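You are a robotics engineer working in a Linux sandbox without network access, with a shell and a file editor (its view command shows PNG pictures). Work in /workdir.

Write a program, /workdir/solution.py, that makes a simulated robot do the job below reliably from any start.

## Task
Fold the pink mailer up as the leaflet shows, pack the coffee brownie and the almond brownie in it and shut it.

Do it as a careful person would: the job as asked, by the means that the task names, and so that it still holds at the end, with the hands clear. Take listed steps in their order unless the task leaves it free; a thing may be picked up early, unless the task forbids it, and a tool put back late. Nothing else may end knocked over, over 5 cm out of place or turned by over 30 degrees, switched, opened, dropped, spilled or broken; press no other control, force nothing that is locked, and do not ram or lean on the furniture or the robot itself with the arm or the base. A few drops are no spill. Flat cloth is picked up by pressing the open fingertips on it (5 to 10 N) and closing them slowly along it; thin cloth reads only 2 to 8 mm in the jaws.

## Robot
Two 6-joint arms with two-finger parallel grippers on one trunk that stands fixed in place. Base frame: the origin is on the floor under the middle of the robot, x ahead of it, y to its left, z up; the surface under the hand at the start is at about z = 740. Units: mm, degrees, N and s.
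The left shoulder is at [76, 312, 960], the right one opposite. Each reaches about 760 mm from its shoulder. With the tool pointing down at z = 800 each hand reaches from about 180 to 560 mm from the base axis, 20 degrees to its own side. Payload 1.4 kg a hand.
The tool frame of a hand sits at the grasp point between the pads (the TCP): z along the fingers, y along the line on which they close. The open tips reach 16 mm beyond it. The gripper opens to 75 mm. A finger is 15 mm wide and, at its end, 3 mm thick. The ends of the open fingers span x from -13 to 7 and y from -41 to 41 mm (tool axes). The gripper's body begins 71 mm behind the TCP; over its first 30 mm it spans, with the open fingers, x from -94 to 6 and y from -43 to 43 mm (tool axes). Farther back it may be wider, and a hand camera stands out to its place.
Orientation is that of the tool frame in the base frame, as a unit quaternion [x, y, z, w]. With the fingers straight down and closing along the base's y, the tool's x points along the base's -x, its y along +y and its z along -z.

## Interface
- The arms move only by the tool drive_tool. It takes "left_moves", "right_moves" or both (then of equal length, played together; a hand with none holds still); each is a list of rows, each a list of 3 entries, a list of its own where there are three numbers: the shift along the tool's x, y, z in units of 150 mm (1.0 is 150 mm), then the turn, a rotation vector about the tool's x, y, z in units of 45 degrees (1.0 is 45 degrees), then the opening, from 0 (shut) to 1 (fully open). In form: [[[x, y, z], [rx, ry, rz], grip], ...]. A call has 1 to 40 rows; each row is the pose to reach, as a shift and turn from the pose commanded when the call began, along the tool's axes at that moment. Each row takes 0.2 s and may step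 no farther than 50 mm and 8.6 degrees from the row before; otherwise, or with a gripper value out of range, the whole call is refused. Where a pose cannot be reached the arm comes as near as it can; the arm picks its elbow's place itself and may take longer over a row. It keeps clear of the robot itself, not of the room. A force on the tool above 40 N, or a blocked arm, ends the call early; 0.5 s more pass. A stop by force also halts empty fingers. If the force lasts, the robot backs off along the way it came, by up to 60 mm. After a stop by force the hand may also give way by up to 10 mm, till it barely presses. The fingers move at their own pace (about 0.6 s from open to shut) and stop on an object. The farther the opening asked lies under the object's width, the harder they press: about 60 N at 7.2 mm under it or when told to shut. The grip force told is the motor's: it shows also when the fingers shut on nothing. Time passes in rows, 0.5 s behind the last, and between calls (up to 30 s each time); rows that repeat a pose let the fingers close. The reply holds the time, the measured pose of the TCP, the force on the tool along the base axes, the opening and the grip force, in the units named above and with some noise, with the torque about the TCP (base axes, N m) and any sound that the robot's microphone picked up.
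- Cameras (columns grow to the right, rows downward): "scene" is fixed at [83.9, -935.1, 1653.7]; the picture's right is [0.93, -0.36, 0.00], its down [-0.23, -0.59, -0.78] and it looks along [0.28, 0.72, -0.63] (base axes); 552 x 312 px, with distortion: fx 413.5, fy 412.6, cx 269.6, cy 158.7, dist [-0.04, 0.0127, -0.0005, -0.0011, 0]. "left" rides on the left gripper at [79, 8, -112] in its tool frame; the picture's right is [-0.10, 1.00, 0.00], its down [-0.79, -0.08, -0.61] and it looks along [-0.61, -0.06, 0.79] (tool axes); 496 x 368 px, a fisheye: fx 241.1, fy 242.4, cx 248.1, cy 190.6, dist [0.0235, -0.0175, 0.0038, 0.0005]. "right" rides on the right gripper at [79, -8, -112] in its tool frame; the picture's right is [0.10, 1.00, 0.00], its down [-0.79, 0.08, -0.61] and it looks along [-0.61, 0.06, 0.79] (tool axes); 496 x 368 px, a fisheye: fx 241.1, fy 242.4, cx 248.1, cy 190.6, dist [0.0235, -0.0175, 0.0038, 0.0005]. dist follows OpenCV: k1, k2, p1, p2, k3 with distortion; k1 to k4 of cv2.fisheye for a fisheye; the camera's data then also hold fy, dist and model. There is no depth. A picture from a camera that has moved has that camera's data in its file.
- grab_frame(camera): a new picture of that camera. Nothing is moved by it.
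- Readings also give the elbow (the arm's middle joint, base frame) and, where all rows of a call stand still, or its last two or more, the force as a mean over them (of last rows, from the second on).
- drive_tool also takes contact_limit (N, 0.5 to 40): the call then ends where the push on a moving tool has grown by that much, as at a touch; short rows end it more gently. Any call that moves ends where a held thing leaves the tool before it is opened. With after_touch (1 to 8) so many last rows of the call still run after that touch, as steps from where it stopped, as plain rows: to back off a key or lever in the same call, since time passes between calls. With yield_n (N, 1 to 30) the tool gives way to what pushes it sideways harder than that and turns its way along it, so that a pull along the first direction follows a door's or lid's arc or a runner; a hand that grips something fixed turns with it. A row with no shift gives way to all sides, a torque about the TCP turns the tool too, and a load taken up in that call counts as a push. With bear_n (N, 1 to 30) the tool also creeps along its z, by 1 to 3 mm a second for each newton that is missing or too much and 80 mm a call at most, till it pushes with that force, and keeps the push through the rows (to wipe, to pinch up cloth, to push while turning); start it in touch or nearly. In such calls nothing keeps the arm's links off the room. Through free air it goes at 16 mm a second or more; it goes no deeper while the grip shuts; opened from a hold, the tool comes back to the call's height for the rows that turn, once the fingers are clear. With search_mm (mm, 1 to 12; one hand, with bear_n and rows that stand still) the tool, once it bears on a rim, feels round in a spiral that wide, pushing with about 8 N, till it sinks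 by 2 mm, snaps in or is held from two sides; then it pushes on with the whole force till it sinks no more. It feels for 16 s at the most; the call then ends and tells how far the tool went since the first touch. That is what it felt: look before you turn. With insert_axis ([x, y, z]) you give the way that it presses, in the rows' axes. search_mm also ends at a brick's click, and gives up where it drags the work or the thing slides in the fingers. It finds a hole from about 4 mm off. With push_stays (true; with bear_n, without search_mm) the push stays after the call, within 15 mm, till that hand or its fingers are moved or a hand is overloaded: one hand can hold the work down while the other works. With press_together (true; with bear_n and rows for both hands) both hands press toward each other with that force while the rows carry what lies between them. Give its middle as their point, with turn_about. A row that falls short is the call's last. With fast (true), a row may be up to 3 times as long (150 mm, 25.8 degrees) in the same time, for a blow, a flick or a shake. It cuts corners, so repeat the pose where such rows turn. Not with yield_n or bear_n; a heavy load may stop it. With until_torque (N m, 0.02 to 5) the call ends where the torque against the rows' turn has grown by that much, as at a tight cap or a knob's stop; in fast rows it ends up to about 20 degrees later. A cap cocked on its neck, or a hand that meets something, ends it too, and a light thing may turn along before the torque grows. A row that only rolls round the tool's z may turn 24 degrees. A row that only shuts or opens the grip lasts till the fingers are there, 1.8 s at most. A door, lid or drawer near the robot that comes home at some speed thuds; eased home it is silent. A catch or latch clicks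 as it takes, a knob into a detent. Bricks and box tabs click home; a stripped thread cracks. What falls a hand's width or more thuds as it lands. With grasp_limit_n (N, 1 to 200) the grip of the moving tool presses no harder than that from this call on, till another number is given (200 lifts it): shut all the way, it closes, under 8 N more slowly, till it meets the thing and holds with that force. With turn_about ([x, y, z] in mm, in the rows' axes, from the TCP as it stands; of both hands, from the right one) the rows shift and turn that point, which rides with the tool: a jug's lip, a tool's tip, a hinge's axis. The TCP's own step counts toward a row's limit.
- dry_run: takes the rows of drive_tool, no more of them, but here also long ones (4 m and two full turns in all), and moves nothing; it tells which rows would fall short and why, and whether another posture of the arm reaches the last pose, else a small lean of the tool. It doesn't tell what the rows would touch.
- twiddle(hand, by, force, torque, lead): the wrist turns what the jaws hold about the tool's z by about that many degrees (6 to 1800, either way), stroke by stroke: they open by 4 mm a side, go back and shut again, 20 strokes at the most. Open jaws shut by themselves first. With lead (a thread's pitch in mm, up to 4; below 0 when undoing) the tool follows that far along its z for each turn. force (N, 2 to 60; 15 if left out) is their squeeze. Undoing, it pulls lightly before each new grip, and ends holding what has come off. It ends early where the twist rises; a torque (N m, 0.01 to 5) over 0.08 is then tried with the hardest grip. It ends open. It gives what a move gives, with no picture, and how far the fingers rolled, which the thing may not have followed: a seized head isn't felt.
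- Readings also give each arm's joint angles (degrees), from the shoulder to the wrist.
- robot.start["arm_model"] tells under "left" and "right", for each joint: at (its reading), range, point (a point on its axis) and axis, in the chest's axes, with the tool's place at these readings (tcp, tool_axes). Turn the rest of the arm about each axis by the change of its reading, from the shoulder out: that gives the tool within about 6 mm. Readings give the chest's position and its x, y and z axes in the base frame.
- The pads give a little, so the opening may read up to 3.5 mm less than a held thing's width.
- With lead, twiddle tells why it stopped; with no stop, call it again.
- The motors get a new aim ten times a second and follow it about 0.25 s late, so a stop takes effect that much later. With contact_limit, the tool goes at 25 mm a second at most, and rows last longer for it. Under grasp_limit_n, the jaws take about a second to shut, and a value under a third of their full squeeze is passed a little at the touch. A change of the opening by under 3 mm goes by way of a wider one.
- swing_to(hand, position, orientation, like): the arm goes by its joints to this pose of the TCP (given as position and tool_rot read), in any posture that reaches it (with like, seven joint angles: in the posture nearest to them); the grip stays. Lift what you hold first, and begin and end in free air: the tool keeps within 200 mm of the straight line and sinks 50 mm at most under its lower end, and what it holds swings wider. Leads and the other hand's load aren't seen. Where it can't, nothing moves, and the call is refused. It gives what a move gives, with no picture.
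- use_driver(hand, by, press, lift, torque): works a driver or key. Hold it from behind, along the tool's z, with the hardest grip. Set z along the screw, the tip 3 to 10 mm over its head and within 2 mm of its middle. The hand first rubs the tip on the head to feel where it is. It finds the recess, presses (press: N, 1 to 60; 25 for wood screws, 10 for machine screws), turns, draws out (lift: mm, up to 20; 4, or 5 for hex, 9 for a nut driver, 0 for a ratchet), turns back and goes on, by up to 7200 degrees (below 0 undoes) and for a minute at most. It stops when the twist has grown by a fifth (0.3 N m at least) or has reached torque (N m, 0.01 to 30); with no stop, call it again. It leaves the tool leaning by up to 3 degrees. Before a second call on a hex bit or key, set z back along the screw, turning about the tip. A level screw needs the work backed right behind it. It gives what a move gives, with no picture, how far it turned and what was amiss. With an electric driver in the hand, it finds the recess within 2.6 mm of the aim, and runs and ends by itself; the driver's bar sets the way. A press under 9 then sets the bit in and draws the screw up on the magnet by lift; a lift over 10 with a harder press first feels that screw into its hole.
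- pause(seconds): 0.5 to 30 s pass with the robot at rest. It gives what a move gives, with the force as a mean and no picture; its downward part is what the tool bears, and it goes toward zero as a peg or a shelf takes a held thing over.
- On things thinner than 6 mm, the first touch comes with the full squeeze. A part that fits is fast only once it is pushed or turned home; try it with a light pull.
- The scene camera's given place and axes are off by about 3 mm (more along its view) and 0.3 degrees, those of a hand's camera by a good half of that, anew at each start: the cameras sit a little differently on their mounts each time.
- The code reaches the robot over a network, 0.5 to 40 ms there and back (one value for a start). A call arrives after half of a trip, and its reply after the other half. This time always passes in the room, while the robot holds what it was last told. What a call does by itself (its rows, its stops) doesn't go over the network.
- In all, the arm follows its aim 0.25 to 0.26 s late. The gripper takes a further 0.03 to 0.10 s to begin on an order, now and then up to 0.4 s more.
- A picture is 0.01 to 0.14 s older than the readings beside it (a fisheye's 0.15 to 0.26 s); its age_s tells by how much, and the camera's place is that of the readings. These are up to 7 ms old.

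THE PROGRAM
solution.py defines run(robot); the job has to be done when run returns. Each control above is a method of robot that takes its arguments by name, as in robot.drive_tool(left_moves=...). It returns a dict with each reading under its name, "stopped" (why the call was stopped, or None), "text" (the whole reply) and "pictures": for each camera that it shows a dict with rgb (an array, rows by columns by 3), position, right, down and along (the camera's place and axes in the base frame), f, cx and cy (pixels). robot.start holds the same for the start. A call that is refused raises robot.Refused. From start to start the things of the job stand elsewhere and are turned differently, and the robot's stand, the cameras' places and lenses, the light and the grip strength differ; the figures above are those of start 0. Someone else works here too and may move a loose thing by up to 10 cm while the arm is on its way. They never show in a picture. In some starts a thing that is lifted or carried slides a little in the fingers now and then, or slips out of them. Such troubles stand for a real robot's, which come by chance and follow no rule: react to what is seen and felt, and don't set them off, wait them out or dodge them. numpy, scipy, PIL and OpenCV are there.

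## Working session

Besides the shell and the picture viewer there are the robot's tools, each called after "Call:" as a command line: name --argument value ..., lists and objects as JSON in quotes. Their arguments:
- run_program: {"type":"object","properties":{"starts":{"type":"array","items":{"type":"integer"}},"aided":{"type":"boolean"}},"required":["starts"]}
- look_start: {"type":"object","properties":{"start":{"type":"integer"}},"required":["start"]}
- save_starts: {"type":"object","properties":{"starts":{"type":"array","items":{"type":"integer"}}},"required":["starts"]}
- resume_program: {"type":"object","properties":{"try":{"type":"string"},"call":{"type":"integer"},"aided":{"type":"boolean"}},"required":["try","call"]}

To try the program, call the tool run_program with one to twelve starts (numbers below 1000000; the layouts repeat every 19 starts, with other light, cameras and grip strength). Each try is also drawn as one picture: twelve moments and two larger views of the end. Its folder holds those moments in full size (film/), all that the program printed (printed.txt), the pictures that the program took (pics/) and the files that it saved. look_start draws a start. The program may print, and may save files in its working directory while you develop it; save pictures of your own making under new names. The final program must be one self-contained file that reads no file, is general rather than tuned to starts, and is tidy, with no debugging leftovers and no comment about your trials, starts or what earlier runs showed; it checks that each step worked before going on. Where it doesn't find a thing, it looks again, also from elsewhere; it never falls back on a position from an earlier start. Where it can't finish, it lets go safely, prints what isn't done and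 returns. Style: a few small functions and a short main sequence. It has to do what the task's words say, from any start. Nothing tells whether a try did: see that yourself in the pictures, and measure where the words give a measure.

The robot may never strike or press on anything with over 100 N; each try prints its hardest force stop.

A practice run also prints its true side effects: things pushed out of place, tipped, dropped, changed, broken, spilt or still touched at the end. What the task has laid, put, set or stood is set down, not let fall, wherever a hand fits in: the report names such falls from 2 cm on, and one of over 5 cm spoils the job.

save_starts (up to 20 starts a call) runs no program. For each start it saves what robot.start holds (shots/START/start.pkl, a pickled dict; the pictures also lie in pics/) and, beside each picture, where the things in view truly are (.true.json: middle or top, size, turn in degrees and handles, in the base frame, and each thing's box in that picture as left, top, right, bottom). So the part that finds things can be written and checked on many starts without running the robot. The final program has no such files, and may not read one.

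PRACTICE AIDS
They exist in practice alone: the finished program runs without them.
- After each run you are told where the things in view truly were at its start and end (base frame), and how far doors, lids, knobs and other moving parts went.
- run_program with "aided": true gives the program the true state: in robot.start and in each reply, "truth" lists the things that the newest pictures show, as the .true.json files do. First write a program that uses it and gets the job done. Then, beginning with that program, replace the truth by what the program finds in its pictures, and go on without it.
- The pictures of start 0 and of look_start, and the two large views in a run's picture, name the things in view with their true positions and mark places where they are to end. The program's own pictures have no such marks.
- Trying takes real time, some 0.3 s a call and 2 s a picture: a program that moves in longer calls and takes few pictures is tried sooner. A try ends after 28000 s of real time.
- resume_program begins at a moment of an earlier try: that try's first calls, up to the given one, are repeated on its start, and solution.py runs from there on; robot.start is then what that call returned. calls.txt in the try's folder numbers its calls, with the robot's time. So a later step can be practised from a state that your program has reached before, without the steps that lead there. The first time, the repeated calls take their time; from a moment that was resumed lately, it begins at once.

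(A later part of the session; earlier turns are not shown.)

```bash
cd /workdir; cat dev/p6_moves.py dev/p6z_look.py dev/p7_fold.py
```

```text
# ---------------------------------------------------------------- moves

PAD, CORNER, TOE, SLOPE, CHISEL, HEEL = np.array([(-2.0, 0, 16), (4, 0, 16), (-8, 0, 16), (-41, 0, -26), (4, 20, 16), (6, 0, -71)])
ENDS = {"front": -1, "back": 1}


def leaning(p, lean, towards=0, roll=0):
    """A fingertip's pose: the hand leans towards a heading, and so does its camera unless the hand is rolled."""
    return pose(p, turn(Z * towards) @ turn(Y * lean) @ turn(Z * roll) @ np.diag([1.0, -1, -1]))


def hold(hands, arm, p, lean, towards, gap=45, force=18, level=1.5):
    """Presses the card down under both fingertips; the push stays."""
    down = leaning((*p, level), lean, towards)
    above = pose(-down[:3, 2] * 40 + Z * 70) @ down
    hands.place(hands.path(arm, CORNER).jaws(gap).swing(above).to(pose(Z * 25) @ down).to(pose(Z * 8) @ down, pace=9))
    hands.play(hands.path(arm, CORNER).to(down, pace=1.5).to(push=-Z * force).wait(1))


def lift_off(hands, arm, up=90):
    return hands.path(arm, arm.point * [1, arm.side, 1]).to(push=[0, 0, 0]).by(Z * up)


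def withdraw(hands):
    """Lets go, and draws the hands that are low back along their fingers and up."""
    paths = [Path(arm).jaws(arm.gap + 14, 3).to(push=[0, 0, 0]) for arm in hands.both if arm.place[2, 3] < TABLE + 215]
    if paths:
        hands.play(*[path.by(-path.T[:3, 2] * 60, pace=15).by(Z * 50) for path in paths])


class Span:
    """A pinch that lifts a flat flap: one fingertip stands in its crease, the other takes its edge, and the hand rolls."""

    def __init__(self, hands, arm, crease, inward, camera, width, lean=0):
        self.hands, self.arm, self.inward, self.width = hands, arm, inward, width
        self.start = spot((*crease, 0), lean * np.array([cos(camera), sin(camera)]), camera)
        self.x = 4 if lean else -2

    def path(self, gap):
        return self.hands.path(self.arm, [self.x, np.sign(self.start[:3, 1] @ self.inward) * gap / 2, 16])

    def at(self, roll, inside, up):
        return pose(self.start[:3, 3] + self.inward * inside + Z * up, turn(np.cross(Z, self.inward) * roll) @ self.start[:3, :3])

    def lift(self, top):
        hands, width, inside = self.hands, self.width, (72 - self.width) / 2 - 1.5
        hands.place(self.path(72).jaws(72).swing(self.at(-2, inside, 76)).to(self.at(-2, inside, 6)))
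        hands.play(self.path(72).to(self.at(-2, inside, 1), pace=1.2).to(push=-Z * 9).wait(1))
        hands.play(self.path(72).jaws(width + 1, 3).to(push=-Z * 18).jaws(width - 6, 4), grasp_limit_n=20)
        report(hands, 'squeezed')
        hands.play(self.path(width).to(self.at(top, -1.5, 1), pace=6).wait(1))
        report(hands, f'roll {top}', self.arm.name)

    def drop(self, roll, gap=72):
        hands = self.hands
        hands.play(self.path(self.width).to(self.at(roll, -1.5, 1), pace=6).wait(1))
        hands.play(self.path(gap).jaws(gap, 3))
        path = self.path(gap).to(push=[0, 0, 0])
        hands.play(path.by(-path.T[:3, 2] * 45, pace=12))
        report(hands, 'opened', self.arm.name)


# ---------------------------------------------------------------- looking and sliding

SURVEY = leaning([178, -15, 210], 15)
VIEWS = [SURVEY, spot([60, 0, 150]), spot([150, 20, 110], (27, 0), -25), leaning([190, 30, 110], 50, 0, -90),
         spot([40, -50, 110], (0, -31)), spot([-30, 60, 100], (17, -11), -105), spot([90, 100, 110], (6, -6), 10),
         leaning([150, 0, 130], 35, 0, 170), spot([120, -30, 100], (-11, 6), -63)]


def over_mailer(hands):
    """A frame at the mailer, square to the robot and within easy reach of both arms."""
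    return pose([*np.clip(hands.box[:2, 3], [340, -60], [435, 60]), 0]) @ ROBOT


def park(hands, *arms):
    hands.play(*[Path(arm).jaws(0).swing(leaning([340, 360, 220], 15)) for arm in arms])


def stand_aside(hands, *arms):
    hands.play(*[Path(arm).jaws(0).swing(spot([510, -10, 240], camera=160)) for arm in arms])


def see_table(hands):
    """Finds the flat blank, the leaflet and the brownies."""
    stand_aside(hands, *hands.both)
    for arm in (None, None, *hands.both):
        if arm:
            park(hands, arm)
        camera = hands.look(arm)
        box = find_blank(camera)
        if box is not None:
            hands.box = fit_mailer([camera], box, hands.angles)[0]
            hands.far = find_leaflet(camera, hands.box)
            hands.brownies = {name: find_brownie(camera, name, [450, 0], 620, hands.far) for name in ("almond", "coffee")}
            return
    raise NotDone("the mailer was not found")


def calibrate(hands):
    """Learns the errors of both arms' readings from how their cameras see the flat blank."""
    see_table(hands)
    for _ in range(3):
        box = hands.box
        for arm in hands.both:
            arm.sights, arm.error = [], arm.error * 0
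            for view in VIEWS:
                hands.place(Path(arm, over_mailer(hands)).swing(view).wait(1), within=3)
                camera = hands.look(arm)
                fit = fit_blank(camera, inv(camera.pose) @ box)
                if fit:
                    arm.calibrate(box @ inv(fit[0]), fit[1])
                    note(arm.name, 'misfit', round(arm.misfit), 'change', apart(camera.pose, box @ inv(fit[0])))
            hands.play(Path(arm).by(Z * 90))
            stand_aside(hands, arm)
        see_table(hands)
        moved = apart(box, hands.box)
        if np.linalg.norm(moved * [1, 1, 0, 0, 0, 3]) < 5 and min(len(arm.sights) for arm in hands.both) >= 5:
            return
    raise NotDone("the hands' cameras did not get a steady view of the blank")


def locate(hands, expected=None, arms=None):
    """Looks at the mailer from both sides and measures its pose and its angles, above all those that should have changed."""
    arms, expected = arms or hands.both, expected or {}
    unsure = list(expected)
    for _ in range(3):
        frame = over_mailer(hands)
        hands.play(*[Path(arm, frame).jaws(0).swing(SURVEY).wait(2) for arm in arms])
        hands.box, hands.angles, fit = fit_mailer([hands.look(arm) for arm in arms], hands.box, {**hands.angles, **expected}, unsure)
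        note('fit', round(float(fit), 2))
        if fit > 0.7 and np.linalg.norm(apart(frame, over_mailer(hands))[:2]) < 60:
            return
        unsure, expected = [name for name in PANELS if name != "floor"], {}
    raise NotDone("the mailer was lost from sight")


def reaching(arm, p, outward=18):
    """A fingertip on a point of the base frame: the hand leans outward and, the farther off that is, towards its shoulder."""
    home = (arm.base[:2, 3] - p[:2])[::-1] * [-arm.side, 1]
    lean = unit(home) * np.interp(np.linalg.norm(home), (430, 690), (0, 46)) + [outward, 0]
    return spot(apply(inv(ROBOT), p) * [arm.side, 1, 1], lean, 0)


def slide(hands, trails, force=6):
    """Presses a fingertip on the first point of each arm's trail and draws what is under it along."""
    def ends(step):
        return [step(Path(arm), reaching(arm, trail[0])) for arm, trail in trails.items()]

    hands.place(*ends(lambda path, T: path.jaws(0).swing(pose([20, 0, 90]) @ T).to(pose(Z * 25) @ T).to(pose(Z * 8) @ T, pace=9)), within=3)
    hands.play(*ends(lambda path, T: path.to(T, pace=1.5).to(push=-Z * force).wait(1)))
    paths = [Path(arm) for arm in trails]
    for path in paths:
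        for p in trails[path.arm][1:]:
            step = (reaching(path.arm, p) - path.T)[:3, 3]
            path.to(reaching(path.arm, p), push=force * (0.5 * step / (np.linalg.norm(step) + 0.5) - Z))
    hands.play(*[path.wait(2) for path in paths])
    paths = [Path(arm) for arm in trails]
    hands.play(*[path.by((path.T - path.local(path.arm.place))[:3, 3] * [1, 1, 0], pace=5).wait(2) for path in paths])
    report(hands, 'slid')
    paths = [Path(arm) for arm in trails]
    hands.play(*[path.to(path.local(path.arm.place), push=-Z * force).to(push=[0, 0, 0]).by([20, 0, 90]) for path in paths])


def far_end(hands, box):
    """The least x of the leaning leaflet's foot that leaves room for the mailer at this pose."""
    return (np.vstack(shape(box, hands.angles)) - Z * TABLE).dot([1, 0, -0.5]).max()


def bring(hands, x, yaw=-90):
    """Slides and turns the mailer to this place straight ahead, stroke by stroke and clear of the leaflet."""
    for _ in range(8):
        miss = wrap(yaw - heading(hands.box[:, 0]))
        if abs(miss) < 4 and abs(hands.box[0, 3] - x) < 10 and abs(hands.box[1, 3]) < 20:
            return
        stroke = miss / np.ceil(abs(miss) / 62 + 1e-6)
        goal = lying(x if stroke == miss else max(x, hands.box[0, 3] - 20), 0, heading(hands.box[:, 0]) + stroke)
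        count = int((np.linalg.norm(apart(hands.box, goal)[:2]) + 2 * abs(stroke)) / 9) + 3
        poses = [between(hands.box, goal, share) for share in np.linspace(0, 1, count)]
        limit = max(hands.far - 8, far_end(hands, hands.box))
        poses = [pose(-X * max(0, far_end(hands, T) - limit)) @ T for T in poses]
        across = hands.box[:3, :3].T @ turn(Z * -stroke / 2) @ Y * (128 if hands.angles["back"] > 30 else 112)
        try:
            slide(hands, {arm: [apply(T, Z * CARD / 2 - across * arm.side) for T in poses] for arm in hands.both})
            hands.box = poses[-1]
        except Bumped:
            withdraw(hands)
        locate(hands)
    raise NotDone("the mailer could not be slid into place")


# ---------------------------------------------------------------- folding

def spring(angle, rest, stiffness):
    """The torque that a crease takes at this angle when it last came to rest at that one."""
    return stiffness * np.clip(angle - rest, 0, 0.44 * angle + 6)


def table(x, *rows):
    """Interpolates rows of numbers by their first column."""
    first, *others = np.transpose(rows)
    return [np.interp(x, first, column) for column in others]


def loosen_side(hands, arm):
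    span = Span(hands, arm, (INNER, -5), -X, -90, 62, 15)
    span.lift(45)
    span.drop(22)


def loosen_back(hands, arm):
    span = Span(hands, arm, (118, 63), -Y, 0, 58)
    span.lift(58)
    span.drop(22, 64)


def loosen_front(hands, arm):
    span = Span(hands, arm, (60, -END), Y, 0, 60, 22)
    span.lift(41)
    span.drop(22)


def push_back(hands, arm, top, holder):
    """Sweeps the back wall up to this angle from the side."""
    def at(angle):
        r, u, lean = table(angle, (4, 80, 100, 60), (8, 75, 90, 62), (20, 68, 86, 70), (32, 60, 82, 75), (60, 50, 78, 76),
                           (100, 52, 74, 72), (120, 54, 72, 60), (140, 54, 70, 52))
        return leaning([u, END + r * cos(angle), r * sin(angle)], lean, -5, -90)

    def add(path, angle, rest, more=0):
        force = more + (spring(angle, rest, 4.4) + 30 * cos(angle) * (angle > rest)) / 55
        path.to(at(angle), push=(Z * cos(angle) - Y * sin(angle)) * force, pace=8)

    rest = hands.angles["back"]
    first = max(4, rest - 16)
    entry = pose(X * 90) @ at(first)
    hands.place(hands.path(arm, CORNER).jaws(0).swing(pose([20, 0, 70]) @ entry).to(entry, pace=15))
    hold(hands, hands.other(arm), *holder)
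    path = hands.path(arm, CORNER).to(at(first), pace=12)
    for angle in np.linspace(first, top, 12):
        add(path, angle, rest + 5)
    add(path, top, rest + 5, 5 * (top > 120))
    hands.play(path.wait(3))
    report(hands, 'back top', 'scene')
    path, rest = hands.path(arm, CORNER), 0.56 * top - 3
    for angle in np.linspace(top, rest - 18, 7):
        add(path, angle, rest)
    hands.play(path.to(push=[0, 0, 0]).by(X * 110, pace=15).by([20, 0, 70]))
    hands.play(lift_off(hands, hands.other(arm), 60))
    report(hands, 'back free', 'scene')


def start_back(hands, arm):
    push_back(hands, arm, 88, ((15, -28), 25, -5, 52))


def finish_back(hands, arm):
    push_back(hands, arm, 140, ((0, -100), 35, -15, 30))


def at_front(angle):
    """The pose of the near fingertip on the outside of the front wall."""
    r, tilt, lean = table(angle, (0, 59, 22, 12), (16, 54, 25, 12), (30, 52, 27, 12), (50, 50, 26, 17), (70, 48, 18, 22),
                          (90, 48, 10, 27), (115, 49, 8, 32), (140, 50, 8, 32))
    return spot([68, -END - r * cos(angle), r * sin(angle)], (lean, -tilt), 0)


def push_front(hands, arm):
    """Gets the near finger's pad under the front wall's edge and sweeps the wall up."""
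    def add(path, angle, rest, more=0):
        path.to(at_front(angle), push=(Z * cos(angle) + Y * sin(angle)) * (more + spring(angle, rest, 4.4) / 55), pace=8)

    tip, entry = CHISEL, pose(-Y * 16) @ at_front(4)
    hands.place(hands.path(arm, tip).jaws(40).swing(pose([0, 30, 100]) @ entry).to(pose(Z * 40) @ entry).to(pose(Z * 16) @ entry, pace=12), within=3)
    hands.place(hands.path(arm, tip).to(entry, pace=4))
    hold(hands, hands.other(arm), (12, 28), 40, 0, 24)
    path = hands.path(arm, tip)
    for angle in np.linspace(4, 140, 12):
        add(path, angle, hands.angles["front"], *table(angle, (4, 0), (16, 1.3), (45, 1.8), (70, 0.6), (90, 0)))
    add(path, 140, hands.angles["front"], 5)
    hands.play(path.wait(3))
    report(hands, 'front top', 'scene')
    path = hands.path(arm, tip)
    for angle in np.linspace(140, 66, 6):
        add(path, angle, 76)
    hands.play(path.by(Z * 40, pace=15).by([60, 0, 50]))
    hands.play(lift_off(hands, hands.other(arm), 80))
    report(hands, 'front free', 'scene')


def fold_ear(hands, arm, wall):
    """Bends the ear of the front or back wall well past square."""
    end, ear = 1 if wall == "back" else -1, (wall + " ear", 1)

    def add(path, angle, rest):
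        panel = folded(ear, {wall: hands.angles[wall], ear: angle})
        yaw, = table(angle, (0, -35), (60, -5), (160, 0)) if end < 0 else table(angle, (30, -3), (90, -40), (160, -68))
        return path.to(leaning(np.maximum(apply(panel, [EAR + 44, end * (END + 20), -5]), [0, -200, 8]), 42, yaw, -90),
                       push=panel[:3, 2] * spring(angle, rest, 1.44) / 46, pace=10)

    first = add(hands.path(arm), -32, 0).T
    hands.place(hands.path(arm).jaws(0).swing(pose([70, 0, 60]) @ first).to(pose([45, 0, 10]) @ first), within=3)
    path = hands.path(arm).to(first, pace=12)
    for angle in range(-20, 161, 20):
        add(path, angle, 0)
    hands.play(path.wait(2))
    report(hands, wall + ' ear top', 'scene')
    path = hands.path(arm)
    for angle in range(140, 59, -20):
        add(path, angle, 82)
    hands.play(path.by([60, 0, 30], pace=20))
    report(hands, wall + ' ear free', 'scene')


def fold_ears(hands, arm):
    hold(hands, hands.other(arm), (140, -12), 15, 0, 55)
    fold_ear(hands, arm, "back")
    fold_ear(hands, arm, "front")
    hands.play(lift_off(hands, hands.other(arm), 90))


def sideways(p, lean, pitch=20):
    """A pose with the jaws closing across a side wall, pitched away from the lid."""
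    return pose(p, turn(Y * lean) @ turn(X * pitch) @ leaning(p, 0, -90)[:3, :3])


def square_walls(hands, arm):
    """Stands the front and back walls upright by bearing on their ears; the other hand keeps them so."""
    def path(wall):
        return hands.path(arms[wall], SLOPE + Y * (31 if wall == "back" else 10))

    def at(wall, share):
        ear, first = (wall + " ear", 1), hands.angles[wall]
        panel = folded(ear, {wall: first + share * (94 - first), ear: hands.angles[ear[0], arms[wall].side]})
        return leaning(apply(panel, [EAR + 30, ENDS[wall] * 121.4, 0]), 42, 0, 180)

    holder = hands.other(arm)
    arms = {"front": arm, "back": holder}
    hands.place(*[path(wall).jaws(62 * (wall == "back")).swing(pose([50, -20, 60]) @ at(wall, 0)).to(pose(Z * 20) @ at(wall, 0), pace=15)
                  for wall in arms], within=2.5)
    hands.play(*[path(wall).to(at(wall, 0), pace=4).to(push=-Z * 6).wait(1) for wall in arms])
    report(hands, 'landed', 'scene')
    paths = {"front": path("front"), "back": path("back").wait(3)}
    for wall in arms:
        for share in np.linspace(0, 1, 8)[1:]:
            paths[wall].to(at(wall, share), push=[0, -1.5 * ENDS[wall], -6 - 5 * share], pace=7)
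    hands.play(*[path.wait(2) for path in paths.values()])
    report(hands, 'squared', 'scene')
    hands.play(hands.path(holder, SLOPE).to(push=-Z * 20).wait(2))
    hands.play(lift_off(hands, arm, 30).by([70, 0, 20]), hands.path(holder, SLOPE).wait(4).jaws(48, 3))
    report(hands, 'pressed', 'scene')


ROLL = ((12, 28, 38, 0, 68, 20, 0.2, -0.4), (28, 40, 34, 0, 74, 20, 0.6, -0.4), (38, 48, 32, 28, 76, 20, 0.8, -0.2),
        (48, 55, 31, 56, 76, 20, 0.9, 0), (66, 76, 30, 56, 73, 24, 1.6, 0.4), (76, 90, 30, 50, 58, 32, 2, 1),
        (84, 104, 30, 45, 44, 40, 2.4, 1.6), (89, 120, 30, 39, 31, 45, 2.6, 2.4), (90, 136, 32, 32, 22, 48, 2.6, 2.5),
        (90, 152, 36, 24, 14, 48, 2.4, 2.5), (90, 168, 40, 17, 6, 48, 2, 2.5))


def roll_side(hands, arm):
    """Scoops a side up by its inner wall and pinches it over the ears."""
    hands.place(hands.path(arm, PAD).jaws(0).swing(sideways([270, 24, 80], 60)).to(sideways([255, 24, 30], 60)), within=3)
    hands.place(hands.path(arm, PAD).to(sideways([245, 24, 6], 60), pace=6))
    path = hands.path(arm, PAD).to(sideways([216, 24, 6], 60), pace=10)
    for outer, bend, reach, gap, lean, pitch, inward, down in ROLL:
        angles = {("outer", 1): outer, ("rim", 1): bend / 2, ("inner", 1): bend / 2}
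        touch = apply(folded(("inner", 1), angles), [INNER + reach, 24, -2])
        path.jaws(gap).to(sideways(touch, lean, pitch) @ pose(-Y * gap / 2), push=[-inward, 0, -down], pace=16)
    hands.play(path.wait(1), grasp_limit_n=35)
    report(hands, 'rolled', 'scene')


def press_rim(hands, arm, gap, force, lean=0):
    """The jaws hold a side together while the gripper's body bears on its rim."""
    path = hands.path(arm, HEEL).to(sideways([95.5, -42, 66], lean, 48), push=-Z * min(force, 14), pace=8)
    hands.play(path.jaws(gap, 2).to(push=-Z * force).wait(3))
    report(hands, f'rim {gap} {force} {lean}', 'scene')


def lock_side(hands, arm, holder=None):
    """Presses a rolled side home; True where its tabs were heard to click."""
    hands.heard = ""
    hands.play(hands.path(arm, HEEL).jaws(16).to(sideways([95.5, -42, 66], 0, 48), push=-Z * 10, pace=8).wait(3))
    press_rim(hands, arm, 7, 14)
    if holder:
        hands.play(hands.path(arm, HEEL).jaws(10.2, 3))
        hands.play(hands.path(holder, SLOPE).to(push=[0, 0, 0]).by(Z * 14, pace=6).by([50, 0, 50]))
    for lean, force in ((0, 27), (-3, 27), (-3, 28), (-6, 28), (0, 30), (-3, 30)):
        with suppress(Bumped):
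            if "click" not in hands.heard:
                press_rim(hands, arm, 10.2, force, lean)
            press_rim(hands, arm, 7, 14, lean)
        if "click" in hands.heard:
            return True
    return False


def let_go(hands, *arms):
    hands.play(*[hands.path(arm, HEEL).jaws(34, 3).to(push=[0, 0, 0]).by([0, -20, 90], pace=20) for arm in arms])
    report(hands, 'free', 'scene')
```

```bash
cd /workdir; cat dev/p8_pack.py dev/p9_lid.py dev/p9z_main.py
```

```text
# ---------------------------------------------------------------- the brownies

def viewing(arm, p):
    """A pose from which the hand's camera looks down on a point of the table."""
    target = apply(inv(ROBOT), [p[0], p[1], TABLE]) * [arm.side, 1, 1]
    out = target - [300, 60, 0]
    eye = target + unit(out) * (np.clip(np.linalg.norm(out) - 70, 190, 420) - np.linalg.norm(out)) + Z * 370
    R = turn(np.cross(Z, unit(out)) * 13) @ facing(target - eye, -out)
    return pose(eye - R @ [80, 0, -134], R)


def find(hands, name):
    """Looks for a brownie where it was last seen, then all over the table."""
    last, side = hands.brownies[name], -1 if name == "almond" else 1
    places = [] if last is None else [last[:2, 3]]
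    for place in places + [(x, y * side) for y in (350, 20, -350) for x in (480, 300, 620)]:
        arm = hands.nearest(place)
        if hands.other(arm).place[1, 3] * arm.side < 280:
            park(hands, hands.other(arm))
        hands.play(Path(arm).jaws(0).swing(viewing(arm, place)).wait(2))
        hands.brownies[name] = find_brownie(hands.look(arm), name, place, 260, hands.far)
        if hands.brownies[name] is not None:
            return hands.brownies[name]
    raise NotDone(f"the {name} brownie was not found")


def grasps(arm, brownie, leans):
    """The best way to take a brownie across its width with one of these leans: its frame and the lean. None if out of reach."""
    def mark(frame, lean):
        path = Path(arm, frame, PAD)
        tools = [path.frame @ T @ path.tool for T in (leaning([0, 0, 9], lean), above(lean))]
        trunk = min(max(x - 210, z - 905) for T in tools for x, _, z in apply(T, [(80, 0, -118), (-80, 0, -85), (-44, 0, -170)]))
        return min(*map(arm.room, tools), trunk, 12) - abs(lean) / 8

    best = max(((brownie @ pose(R=turn(Z * flip)), lean) for flip in (0, 180) for lean in leans), key=lambda way: mark(*way))
    return best if mark(*best) > -abs(best[1]) / 8 else None


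def above(lean):
    return leaning([0, 0, 34], lean) @ pose(-Z * 55)


def pick(hands, arm, name, leans):
    """Takes a brownie, after a last look from close above, and lifts it a little. Gives the hand's lean, or None."""
    for _ in range(3):
        brownie = hands.brownies[name]
        way = grasps(arm, brownie, leans)
        if way is None:
            return None
        hands.place(Path(arm, way[0], PAD).jaws(75).swing(above(way[1])).wait(1), within=3)
        found = find_brownie(hands.look(arm), name, brownie[:, 3], 130, hands.far)
        if found is None:
            return None
        hands.brownies[name] = found
        if np.linalg.norm(apart(brownie, found)[:2]) < 15 and abs(found[:, 0] @ brownie[:, 0]) > cos(12):
            break
    else:
        return None
    frame, lean = found @ pose(R=turn(Z * 180 * (found[:, 0] @ way[0][:, 0] < 0))), way[1]
    hands.place(Path(arm, frame, PAD).to(leaning([0, 0, 30], lean), pace=15), within=2.5)
    hands.play(Path(arm, frame, PAD).to(leaning([0, 0, 9], lean), pace=5).wait(1).jaws(0, 9), grasp_limit_n=20)
    report(hands, 'gripped')
    hands.play(Path(arm, frame, PAD).by(Z * 16, pace=8, push=Z * 1.2).wait(1))
    report(hands, 'lifted', 'scene')
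    return lean if 34 < arm.gap < 46 else None


def set_down(hands, arm, frame, down):
    hands.play(Path(arm, frame, PAD).to(down, push=-Z * 2, pace=4).wait(2))
    report(hands, 'down', 'scene')
    hands.play(Path(arm, frame, PAD).jaws(46, 4).to(push=[0, 0, 0]).by(Z * 25, pace=8).by([0, -down[1, 3] / 2 * (frame is not ROBOT), 70], pace=18))


def clear_away(hands, name, leans=(0, 15, -15, 30, -30, 45)):
    """Sees to it that a brownie lies out of the way of the folding, and within easy reach."""
    for _ in range(6):
        brownie = find(hands, name)
        arm = hands.nearest(brownie[:, 3] - hands.box[:, 3])
        clear = max(400, 25 - (apply(hands.box, OUTLINE)[:, 1] * arm.side).min())
        if (apply(brownie, np.pad(WRAPPER, ((0, 0), (0, 1))))[:, 1] * -arm.side).min() > clear and grasps(arm, brownie, [0]):
            return
        others = [T[:2, 3] for key, T in hands.brownies.items() if key != name and T is not None]
        goal = next(p for p in (np.array([x, -arm.side * (clear + 45)]) for x in (385, 520, 250)) if all(np.linalg.norm(p - q) > 120 for q in others))
        try:
            if grasps(arm, brownie, leans) is None:
                way = goal - brownie[:2, 3]
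                trail = np.linspace(0, min(220, np.linalg.norm(way)), 25)[:, None] * [*unit(way), 0] + brownie[:3, 3] + Z * 18.5
                slide(hands, {arm: trail}, 4)
                hands.brownies[name] = pose(trail[-1] - trail[0]) @ brownie
            elif (lean := pick(hands, arm, name, leans)) is not None:
                down = leaning([abs(goal[1]), goal[0], 8], lean, -90)
                hands.place(Path(arm, ROBOT, PAD).swing(pose(Z * 17) @ down), within=4)
                set_down(hands, arm, ROBOT, down)
                hands.brownies[name] = lying(*goal, 0)
            else:
                withdraw(hands)
        except Bumped:
            withdraw(hands)
    raise NotDone(f"the {name} brownie could not be moved out of the way")


def is_packed(hands, brownie):
    return (abs(apply(inv(hands.box) @ brownie, np.pad(WRAPPER, ((0, 0), (0, 1))))[:, :2]) < [84, 60]).all()


def pack(hands, name, v):
    """Lays a brownie lengthwise in the box, so far behind its middle."""
    down = spot([0, v, 11], camera=0)
    for _ in range(5):
        brownie = find(hands, name)
        if is_packed(hands, brownie):
            return
        arm = hands.nearest(brownie[:, 3] - hands.box[:, 3])
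        try:
            if grasps(arm, brownie, [0]) is None:
                clear_away(hands, name)
            elif pick(hands, arm, name, [0]) is not None:
                hands.play(hands.path(arm, PAD).swing(pose([230, -20 - v, 14]) @ down).to(pose([175, -20 - v, 82]) @ down, pace=22))
                hands.place(hands.path(arm, PAD).to(pose([0, -v / 3, 82]) @ down, pace=25), within=2.5)
                hands.play(hands.path(arm, PAD).to(pose(Z * 30) @ down, pace=12).to(pose(Z * 14) @ down, pace=8))
                if arm.gap > 34:
                    set_down(hands, arm, hands.box, down)
                hands.brownies[name] = hands.box @ pose(Y * v)
        except Bumped:
            pass
        withdraw(hands)
        locate(hands)
    raise NotDone(f"the {name} brownie is not in the box")


# ---------------------------------------------------------------- the lid

LOWERED, PROPPED = 130, 133


def on_lid(hands, panel, slant, bend=0):
    """The pose of a wing or the tuck when the lid stands at this slant."""
    back = np.interp(slant, (85, 120), (85, 90))
    return folded(panel, {"back": back, "lid": slant - back, panel: bend})


def at_wing(hands, bend, slant, out=0):
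    """The pose of the jaws astride a wing, or so far drawn back from it."""
    along = [-cos(48), -sin(48), 0]
    return on_lid(hands, ("wing", 1), slant, bend) @ pose([WING + 22, 190, 0], facing(along, -Y)) @ pose(-Z * out)


def fold_wings(hands):
    """Each hand takes a wing and turns it in; together they lower the lid till the wings are between the walls."""
    first = hands.angles["back"] + hands.angles["lid"]
    hands.place(*[hands.path(arm, PAD).jaws(66).swing(at_wing(hands, 22, first + 4, 90)).to(at_wing(hands, 22, first + 2, 55), pace=15)
                  for arm in hands.both], within=2.5)
    hands.play(*[hands.path(arm, PAD).to(at_wing(hands, 22, first), pace=10).jaws(6, 3).jaws(0, 3) for arm in hands.both], grasp_limit_n=25)
    report(hands, 'gripped', 'scene')
    paths = [hands.path(arm, PAD) for arm in hands.both]
    for bend, slant in ((40, 78), (60, 82), (78, 88), (88, 98), (93, 108), (94, 119), (93, LOWERED)):
        for path in paths:
            path.to(at_wing(hands, bend, slant), push=-Z * 0.7, pace=10)
    hands.play(*[path.wait(2) for path in paths])
    report(hands, 'lowered', 'scene')


def leave_wing(hands, arm):
    hands.play(hands.path(arm, PAD).jaws(30, 3).to(at_wing(hands, 88, LOWERED), push=[0, 0, 0]).to(at_wing(hands, 84, LOWERED - 4, 75), pace=14)
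               .to(leaning([220, -75, 130], 50, -35)))
    report(hands, 'left the wing', 'scene')


def prop_lid(hands, arm):
    """Lays the closed fingers across the rim, where they stop the wing's edge and so the lid."""
    prop = leaning([86, -40, 62], 43, 0, 180)
    hands.place(hands.path(arm, TOE).jaws(0).swing(pose([70, -10, 30]) @ prop).to(pose([28, 0, 10]) @ prop, pace=14), within=2)
    hands.play(hands.path(arm, TOE).to(pose(Z * 6) @ prop, pace=6).to(prop, push=-Z * 8, pace=2).wait(1))
    report(hands, 'propped', 'scene')


def pinch_tuck(hands, path, bend, slant, push):
    """Brings the near fingertip to the outside of the tuck and the far one, once it reaches, as far down the lid."""
    reach, tilt = table(bend, (0, 48, 14), (60, 45, 8), (90, 43, 3), (130, 40, 3))
    gap = min(75, 2 * reach * cos(bend / 2) + 3)
    near = apply(on_lid(hands, "tuck", slant, bend), [10, LID + reach, -2])
    return path.jaws(gap).to(jaws_at(near, max(tilt, slant + bend / 2 - 180)) @ pose(-Y * gap / 2), push=push, pace=7)


def jaws_at(p, tilt):
    """A pose with the jaws closing across the lid's front edge, tilted towards the robot."""
    return pose(p, turn(X * tilt) @ leaning(p, 12)[:3, :3])


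def tuck_in(hands, arm):
    """The jaws squeeze the tuck against the propped lid, then steer it behind the front wall."""
    other = hands.other(arm)
    leave_wing(hands, arm)
    start = pinch_tuck(hands, hands.path(arm), -16, LOWERED - 2, None).T
    hands.place(hands.path(arm).jaws(75).swing(pose([130, -10, 10]) @ start).to(pose([40, 0, 15]) @ start).to(start, pace=12), within=2.5)
    hands.play(pinch_tuck(hands, hands.path(arm), 2, LOWERED, -Z * 0.4).wait(1))
    report(hands, 'on tuck', 'scene')
    leave_wing(hands, other)
    prop_lid(hands, other)
    more = np.zeros(3)
    for bend in (10, 22, 36, 52, 68, 84, 100, 115, 130):
        axes = on_lid(hands, "tuck", PROPPED, bend)[:3, :3]
        force = np.array([0, 0.3 + bend / 110, min(3.9, 0.8 + bend / 7)]) + more
        path = pinch_tuck(hands, hands.path(arm), bend, PROPPED, axes @ force)
        hands.play(path.wait(1))
        more += 0.5 * (arm.felt() @ path.frame[:3, :3] @ axes - force) * [0, 1, 1]
    report(hands, f'tuck folded {more}', 'scene')
    hands.play(hands.path(arm).to(push=[0, 0.5, -1.5], rows=3))
    hands.play(hands.path(other, TOE).to(push=[0, 0, 0]).by([35, 0, 3], pace=9).by([50, 0, 30]))
    report(hands, 'unpropped', 'scene')
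    path = hands.path(arm)
    for slant in (142, 150, 156, 161):
        pinch_tuck(hands, path, 130, slant, [0, -0.3, -1.8])
    for slant, gap, tilt in ((162, 40, 27), (164, 54, 8), (170, 70, 0), (177, 70, -6), (183, 70, -8)):
        far = apply(on_lid(hands, "tuck", slant), [10, LID - 40, -2])
        path.jaws(gap).to(jaws_at(far, tilt) @ pose(Y * gap / 2), push=-Z * 3.5, pace=7)
    hands.play(path.to(push=-Z * 7).wait(2))
    report(hands, 'pressed', 'scene')
    hands.play(lift_off(hands, arm, 60))
    report(hands, 'lid free', 'scene')


# ---------------------------------------------------------------- the job

WORK = 435
SIDE_WALL = ("outer", "rim", "inner")


def bend(hands, step, arm, expected, least):
    """Repeats a step till the panels that it bends are seen to stand at this angle at least."""
    for _ in range(3):
        try:
            step(hands, arm)
        except Bumped:
            withdraw(hands)
        locate(hands, expected)
        if min(hands.angles[name] for name in expected) > least:
            return
    raise NotDone(f"step {step.__name__} did not bend the card far enough")


def clear_table(hands):
    for name in hands.brownies:
        clear_away(hands, name)
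    locate(hands)


def bring_for_back(hands, room):
    """The back wall is worked where that much room is left before the leaflet; turned a little where it is far off."""
    x = min(hands.far - room, WORK - 10)
    bring(hands, x, -90 - np.clip((x - 385) / 4, 0, 10))


def begin_back(hands):
    if hands.far < 630:
        bring(hands, hands.far - 290, -55)
    else:
        bring_for_back(hands, 312)
    bend(hands, loosen_back, hands.right, {"back": 20}, 11)
    bring_for_back(hands, 312)
    bend(hands, start_back, hands.right, {"back": 45}, 30)


def raise_back(hands):
    if hands.box[0, 3] < 375:
        bring_for_back(hands, 228)
    bend(hands, finish_back, hands.right, {"back": 73}, 62)
    bring(hands, WORK)


def raise_front(hands):
    for arm in hands.both:
        bend(hands, loosen_side, arm, {("inner", arm.side): 18}, 9)
    bend(hands, loosen_front, hands.right, {"front": 16}, 9)
    bend(hands, push_front, hands.right, {"front": 74}, 58)


def turn_ears(hands):
    for arm in hands.both:
        bend(hands, fold_ears, arm, {("front ear", arm.side): 85, ("back ear", arm.side): 85}, 60)


def raise_side(hands, arm, first):
    """Rolls a side up till it clicks, and keeps hold of it."""
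    for _ in range(3):
        try:
            if first:
                square_walls(hands, arm)
            roll_side(hands, arm)
            if lock_side(hands, arm, hands.other(arm) if first else None):
                hands.angles.update({"front": 85, "back": 85, **{(name, arm.side): 90 for name in SIDE_WALL}})
                return
            let_go(hands, arm)
        except Bumped:
            pass
        withdraw(hands)
        locate(hands, {(name, arm.side): 60 for name in SIDE_WALL})
    raise NotDone(f"the {arm.name} side wall did not click home")


def raise_sides(hands):
    raise_side(hands, hands.right, True)
    locate(hands, arms=[hands.left])
    raise_side(hands, hands.left, False)
    let_go(hands, *hands.both)
    locate(hands)


def pack_both(hands):
    pack(hands, "almond", 25)
    pack(hands, "coffee", -22)


def shut_lid(hands):
    locate(hands)
    fold_wings(hands)
    tuck_in(hands, hands.right)
    hands.angles.update({"back": 88, ("wing", 1): 90, ("wing", -1): 90})
    locate(hands, {"lid": 90, "tuck": 88})


STEPS = (calibrate, clear_table, begin_back, raise_back, raise_front, turn_ears, raise_sides, pack_both, shut_lid)


def run(robot):
    hands = Hands(robot)
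    try:
        for step in STEPS:
            step(hands)
    except (NotDone, robot.Refused) as trouble:
        print(f"Not done, from {step.__name__} on: {trouble}")
```

```bash
cd /workdir; cat dev/harness.py dev/mk.py dev/chain.py dev/util.py dev/log.sh dev/pics.py
```

```text
# ---- development harness
import pickle, time, base64, sys, os, traceback
np.set_printoptions(precision=1, suppress=True, linewidth=200)
LOGF = None
def log(*a):
    global LOGF
    if LOGF is None: LOGF = open('log.txt', 'w')
    print(*a, file=LOGF, flush=True)
class Spy:
    def __init__(s, robot, n=0):
        s.robot, s.start, s.Refused, s.n, s.truth, s.shots, s.hands, s.t = robot, robot.start, robot.Refused, n, {}, [], None, 0
        s.note(robot.start)
    def note(s, r):
        s.fresh = {t['name'].replace('pink mailer ', ''): t for t in r.get('truth') or []}
        s.truth.update(s.fresh); s.t = r.get('t', s.t)
    def __getattr__(s, name):
        def call(**k):
            r = getattr(s.robot, name)(**k); s.n += 1; s.note(r)
            if r.get('stopped'): log(f'  #{s.n} STOPPED', r['stopped'][:110])
            extra = [l for l in r['text'].split('\n') if l and not l.startswith(('left_', 'right_', 'chest', 't:', 'left joints', 'right joints', 'taken', 'stops so far', 'stopped in'))]
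            if extra and name != 'dry_run': log(f'  #{s.n} t={s.t}', extra)
            if name == 'grab_frame':
                p = r['pictures'][k['camera']]; cam = Camera(p); arm = getattr(s.hands, k['camera'], None)
                T = cam.pose if arm is None else arm.camera_pose(arm.angles, arm.lead, inv(arm.reading) @ cam.pose, arm.error)
                s.shots.append(dict(n=s.n, cam=k['camera'], pic=p, pose=T, truth=dict(s.fresh), tools={a.name: (a.place, a.gap) for a in s.hands.both}, box=getattr(s.hands,'box',None)))
            return r
        return call
    def dump(s): pickle.dump(s.shots, open('shots.pkl', 'wb'))
SHORT = {'front wall': 'F', 'back wall': 'B', 'lid': 'Lid', 'tuck flap': 'Tk'}
def angles(spy):
    f = lambda n: SHORT.get(n) or ''.join(w[0] for w in n.split()).replace('l', 'L', 1).replace('r', 'R', 1) if n[0] in 'lr' else SHORT.get(n, n)
    m = spy.fresh.get('pink mailer')
    now = {f(n): round(t['now']) for n, t in sorted(spy.fresh.items()) if 'now' in t}
    if m: now['box'] = '%d,%d,%d,%d' % (*m['centre'][:2], m['yaw'], m['tilt'])
    old = vars(spy).setdefault('told', {}); new = {k: v for k, v in now.items() if (v != old.get(k) if k == 'box' else abs(v - old.get(k, 0)) > 1)}; old.update(new)
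    return ' '.join(f'{k}={v}' for k, v in new.items())
def felt(a):
    J = slopes(lambda q: apply(a.forward(q), a.point), a.q)[1]; C = J @ np.diag(180 / np.pi / STIFFNESS) @ J.T
    return a.push + np.linalg.solve(C, apply(a.aim, a.point) - apply(a.place, a.point))
def report(hands, tag, cam=None):
    spy = hands.robot
    if cam: hands.look(cam)
    B = inv(hands.box)
    log(f'#{spy.n} {tag}:', angles(spy) if cam else '', *[f'| {a.name[0]} tip{ints(apply(B @ a.place, a.point))} off{ints(B[:3, :3] @ (apply(a.place, a.point) - apply(a.aim, a.point)))} F{ints(B[:3, :3] @ felt(a))} g{a.gap:.0f}/{getattr(hands, "reply", {}).get(a.name + "_grasp_force", 0):.0f}N' for a in hands.both if a.place[2, 3] < 960 and moved(a)])
def moved(a):
    old = getattr(a, 'reported', None); now = np.r_[a.place[:3, 3], a.gap, a.push]
    if old is None or abs(now - old).max() > 1.5: a.reported = now; return True
def ints(v): return '(' + ','.join(str(int(round(x))) for x in v) + ')'
def checkpoint(hands, tag):
    spy = hands.robot
    state = {k: v for k, v in vars(hands).items() if k not in ('robot', 'left', 'right', 'both', 'reply', 'play', 'give_up')}
    pickle.dump(dict(n=spy.n, state=state, arms=[vars(a) for a in hands.both]), open(f'ck_{tag}.pkl', 'wb')); log(f'== checkpoint {tag} call {spy.n} t={spy.t}')
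RESUME = None
def begin(robot):
    ck = pickle.loads(base64.b64decode(RESUME)) if RESUME else None
    spy = Spy(robot, ck['n'] if ck else 0)
    if not ck:
        hands = Hands(spy)
    else:
        hands = Hands.__new__(Hands); hands.robot = spy; vars(hands).update(ck['state'])
        hands.both = hands.left, hands.right = Arm.__new__(Arm), Arm.__new__(Arm)
        for a, v in zip(hands.both, ck['arms']): a.point = TIP; vars(a).update(v)
    spy.hands = hands
    return hands
def true_box(spy):
    T = spy.truth; m = T['pink mailer']; P = []; Q = []
    for n, p in {'left front ear': (-122.3, -91.8), 'right front ear': (122.3, -91.8), 'left back ear': (-122.3, 91.8), 'right back ear': (122.3, 91.8), 'left inner wall': (-199.2, 0), 'right inner wall': (199.2, 0), 'lid': (0, 184.6), 'front wall': (0, -92.9), 'back wall': (0, 93), 'pink mailer': (0, 0), 'left outer wall': (-130, 0), 'right outer wall': (130, 0)}.items():
        if n in T: P.append(complex(*p)); Q.append(complex(*T[n]['centre'][:2]))
    P, Q = np.array(P), np.array(Q); r = ((Q - Q.mean()) * np.conj(P - P.mean())).sum(); r /= abs(r); c = Q.mean() - r * P.mean()
    return pose([c.real, c.imag, 741.5], turn(Z * np.degrees(np.angle(r))))
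LONG = {'front': 'front wall', 'back': 'back wall', 'lid': 'lid', 'tuck': 'tuck flap', **{(k, s): w + ' ' + n for s, w in ((1, 'right'), (-1, 'left')) for k, n in {'front ear': 'front ear', 'back ear': 'back ear', 'wing': 'lid wing', 'outer': 'outer wall', 'rim': 'wall top', 'inner': 'inner wall'}.items()}}
def locate(hands, guess=None):
    if globals().get('DRY'):
        if guess is not None: hands.box = guess
        return
    hands.look('scene'); T = hands.robot.fresh
    if 'pink mailer' not in T: log('  not in view'); return
    hands.angles = {n: hands.robot.truth.get(LONG[n], {}).get('now', getattr(hands, 'angles', {}).get(n, 0)) for n in LONG}
    Q, A = [], []
    for n, p, a in [('front wall', -1j * END, -1), ('back wall', 1j * END, 1), ('right outer wall', SIDE, -1j), ('left outer wall', -SIDE, 1j)]:
        if n in T: Q.append((complex(*T[n]['pivot'][:2]), p)); A.append(complex(*T[n]['axis'][:2]) / a)
    Q.append((complex(*T['pink mailer']['centre'][:2]), 0)); A.append(np.exp(1j * np.radians(T['pink mailer']['yaw'])))
    r = np.mean(A); r /= abs(r); c = np.mean([q - r * p for q, p in Q])
    hands.box = pose([c.real, c.imag, 741.5], turn(Z * np.degrees(np.angle(r)))); log(f'  located {c.real:.1f} {c.imag:.1f} {np.degrees(np.angle(r)):.1f}', angles(hands.robot))
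def run(robot):
    t0 = time.time(); hands = begin(robot)
    try: experiment(hands)
    except Exception: log(traceback.format_exc()); print(traceback.format_exc()[-600:])
    hands.robot.dump(); log('wall', round(time.time() - t0), 'sim', hands.robot.t)
def traced(hands, n, cam='scene', least=12):
    """long paths are played n rows at a time, with a report after each part"""
    def play(*paths, **o):
        count = max(len(p.rows) for p in paths)
        if count < least or not any(r[2].any() and r[2][2] > -12 for p in paths for r in p.rows): return Hands.play(hands, *paths, **o)
        rows = [p.wait(count - len(p.rows)).rows for p in paths]
        for i in range(0, count, n):
            for p, r in zip(paths, rows): p.rows = r[i:i + n]
            if not Hands.play(hands, *paths, **o): return False
            report(hands, f'row {i + n}', cam)
            if hasattr(hands, 'give_up') and hands.give_up(): raise NotDone('given up')
        return True
    if n: hands.play = play
    else: vars(hands).pop('play', None)
#!/usr/bin/env python3
"""mk.py experiment [run checkpoint]: builds solution.py for a development run"""
import sys,glob,base64,pickle
src=''.join(open(f).read() for f in sorted(glob.glob('/workdir/dev/p[0-9]*_*.py')))+open('/workdir/dev/harness.py').read()+open(f'/workdir/dev/{sys.argv[1]}.py').read()
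if len(sys.argv)>2:
    f=glob.glob(f'/workdir/runs/{sys.argv[2]}*/ck_{sys.argv[3]}.pkl')[0]; b=open(f,'rb').read()
    src=src.replace('RESUME = None','RESUME = %r'%base64.b64encode(b).decode()); print('resume',f.split('/')[-2],'call',pickle.loads(b)['n'])
compile(src,'solution.py','exec'); open('/workdir/solution.py','w').write(src)
"""kinematic dry run: trunk, limit, arm-arm clearance, leaflet need, the low zone, and hand-panel nearness"""
import sys,glob; sys.path.insert(0,'/workdir/dev')
from util import *
def program(extra=''):
    G={}; exec(compile(''.join(open(f).read() for f in sorted(glob.glob('/workdir/dev/p[0-9]*_*.py')))+open('/workdir/dev/spheres.py').read()+extra,'prog','exec'),G)
    G.update(report=lambda *a,**k:None,note=lambda *a:None); return G
class Fake:
    start=start(17)
def rig(G):
    H=G['Hands']; W={}
    def reset(): W.clear(); W.update(told=999,arms=999,trunk=999,limit=99,far=0,table=99,low=[],t=0,at={})
    def play(self,*paths,**o):
        n=max(len(p.rows) for p in paths)
        for p in paths: p.wait(n-len(p.rows))
        f=sys._getframe(1)
        while f.f_code.co_name in('place','play','<lambda>'): f=f.f_back
        for i in range(n):
            for p in paths:
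                a=p.arm; a.told=a.inverse(a.row(*p.rows[i])); a.angles=a.q; a.gap=a.grip*75 if a.grip or o.get('grasp_limit_n')!=20 and a.gap!=40 else 40; a.reading=a.forward(a.q)
            lim=min(min((p.arm.q-G['LOW']).min(),(G['HIGH']-p.arm.q).min(),p.arm.q[2]-21) for p in paths); v=dict(limit=lim)
            if i%2==0 or i==n-1:
                B=[a.balls(a.q,a.grip*75) for a in self.both]; A=np.vstack([b[7:] for b in B])
                v.update(told=G['clearance'](*[a.balls(getattr(a,'told',a.q),a.grip*75) for a in self.both]),arms=G['clearance'](*B),
                   trunk=(np.linalg.norm(np.maximum(0,abs(A[:,:3]-[10,0,820])-[150,445,35]),axis=1)-A[:,3]).min(),table=(A[:,2]-A[:,3]-740)[A[:,3]>3].min())
                W['far']=max(W['far'],(A[:,0]+A[:,3]/.875-(A[:,2]-740)*.554)[abs(A[:,1])-A[:,3]<300].max(initial=0)); W['low'].append(A[A[:,2]-A[:,3]<772])
            for k in v:
                if v[k]<W[k]: W[k]=v[k]; W['at'][k]=f'{f.f_code.co_name}:{f.f_lineno-f.f_code.co_firstlineno}.{i}/{n}'
        W['t']+=n*.2+.5; self.heard='click'
    H.play=play; H.place=lambda self,*p,**k: play(self,*p); G['Arm'].felt=lambda a:a.push; H.look=lambda *a: None
    def fresh(x,y,yaw,angles,st=None):
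        if st: Fake.start=st
        h=H(Fake); h.box=G['pose']([x,y,741.5],G['turn'](G['Z']*yaw)); h.angles={n:angles.get(n,angles.get(n[0],0)) for n in G['PANELS']}
        reset()
        if not st: h.play(*[G['Path'](a,G['over_mailer'](h)).jaws(0).swing(G['SURVEY']) for a in h.both]); reset()
        return h
    return fresh,W,reset
def line(W,far):
    return f"t{W['t']:.0f} "+(f"far+{W['far']-far:.0f} " if W['far']>far-5 else '')+' '.join(f"{k}={W[k]:.0f}@{W['at'][k]}" for k,l in dict(told=14,arms=10,trunk=28,limit=.01,table=2).items() if W[k]<l)
FOOT=[698,770,704,654,716,769,822,642,752,592,675,708,613,722,768,708,817,700,610]
def whole(s):
    G=program(); fresh,W,reset=rig(G); T=truth(s); m=T['pink mailer']; h=fresh(*m['centre'][:2],m['yaw'],{},start(s)); h.far=FOOT[s]
    h.brownies={n:G['lying'](*T[n+' brownie']['centre'][:2],T[n+' brownie']['yaw']) for n in('almond','coffee')}
    G['see_table']=lambda h:G['stand_aside'](h,*h.both); G['fit_blank']=lambda *a:None; G['find_brownie']=lambda c,n,*a:h.brownies[n]
    G['fit_mailer']=lambda c,b,a,u=():(b,a,1)
    class C: pose=np.eye(4)
    G['Hands'].look=lambda *a:C; out=[]
    def cal(h):
        G['stand_aside'](h,*h.both)
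        for a in h.both:
            for v in G['VIEWS']: h.place(G['Path'](a,G['over_mailer'](h)).swing(v))
            h.play(G['Path'](a).by(G['Z']*90)); G['stand_aside'](h,a)
    total=0
    for step in (cal,)+G['STEPS'][1:]:
        reset()
        try: step(h)
        except G['NotDone'] as e: out.append(f'   {step.__name__} NOTDONE {e}')
        l=line(W,h.far); total+=W['t']
        if len(l.split())>1: out.append(f'   {step.__name__} {l}')
    return f'{s} F{h.far} t{total:.0f}\n'+'\n'.join(out)
if __name__=='__main__':
    import multiprocessing as mp
    with mp.Pool(2) as p:
        for l in p.imap(whole,map(int,sys.argv[1:])): print(l)
import sys,json,pickle,glob,os
sys.path.insert(0,'/workdir/dev')
import numpy as np, cv2
np.set_printoptions(precision=1,suppress=True,linewidth=200)
def load(*names):
    g={}
    exec('\n'.join(open(f'/workdir/dev/{n}.py').read() for n in names),g)
    return g
def picture(path):
    d=json.load(open(path[:-4]+'.json')); d['rgb']=cv2.imread(path)[:,:,::-1].copy(); return d
def truth(s):
    T={}
    for c in ['scene','right','left']:
        for t in json.load(open(f'/workdir/shots/{s}/pics/000_{c}.true.json'))['things']: T[t['name']]=t
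    return T
def start(s): return pickle.load(open(f'/workdir/shots/{s}/start.pkl','rb'))
from mont import mont
#!/bin/bash
grep -v "^ *\(File\|~\|\^\|try:\|if not ok\|Traceback\)" $(/workdir/dev/last.sh)/log.txt | cut -c1-${1:-230}
#!/usr/bin/env python3
"""pics.py run scale cols n1 n2 ... [crop=l,t,r,b]: montage of the program's pictures by call number"""
import sys; sys.path.insert(0,'/workdir/dev')
from util import *
S=pickle.load(open(glob.glob(f'/workdir/runs/{sys.argv[1]}*/shots.pkl')[0],'rb')); crop=None; ims=[]
for a in sys.argv[4:]:
    if a.startswith('crop='): crop=list(map(int,a[5:].split(',')))
for a in sys.argv[4:]:
    if a.isdigit():
        s=min(S,key=lambda s:abs(s['n']-int(a))); im=s['pic']['rgb'][:,:,::-1].copy()
        if crop and s['cam']=='scene': im=im[crop[1]:crop[3],crop[0]:crop[2]].copy()
        cv2.putText(im,str(s['n']),(3,12),0,0.4,(0,255,255),1); ims.append(im)
mont(ims,float(sys.argv[2]),int(sys.argv[3]))
```

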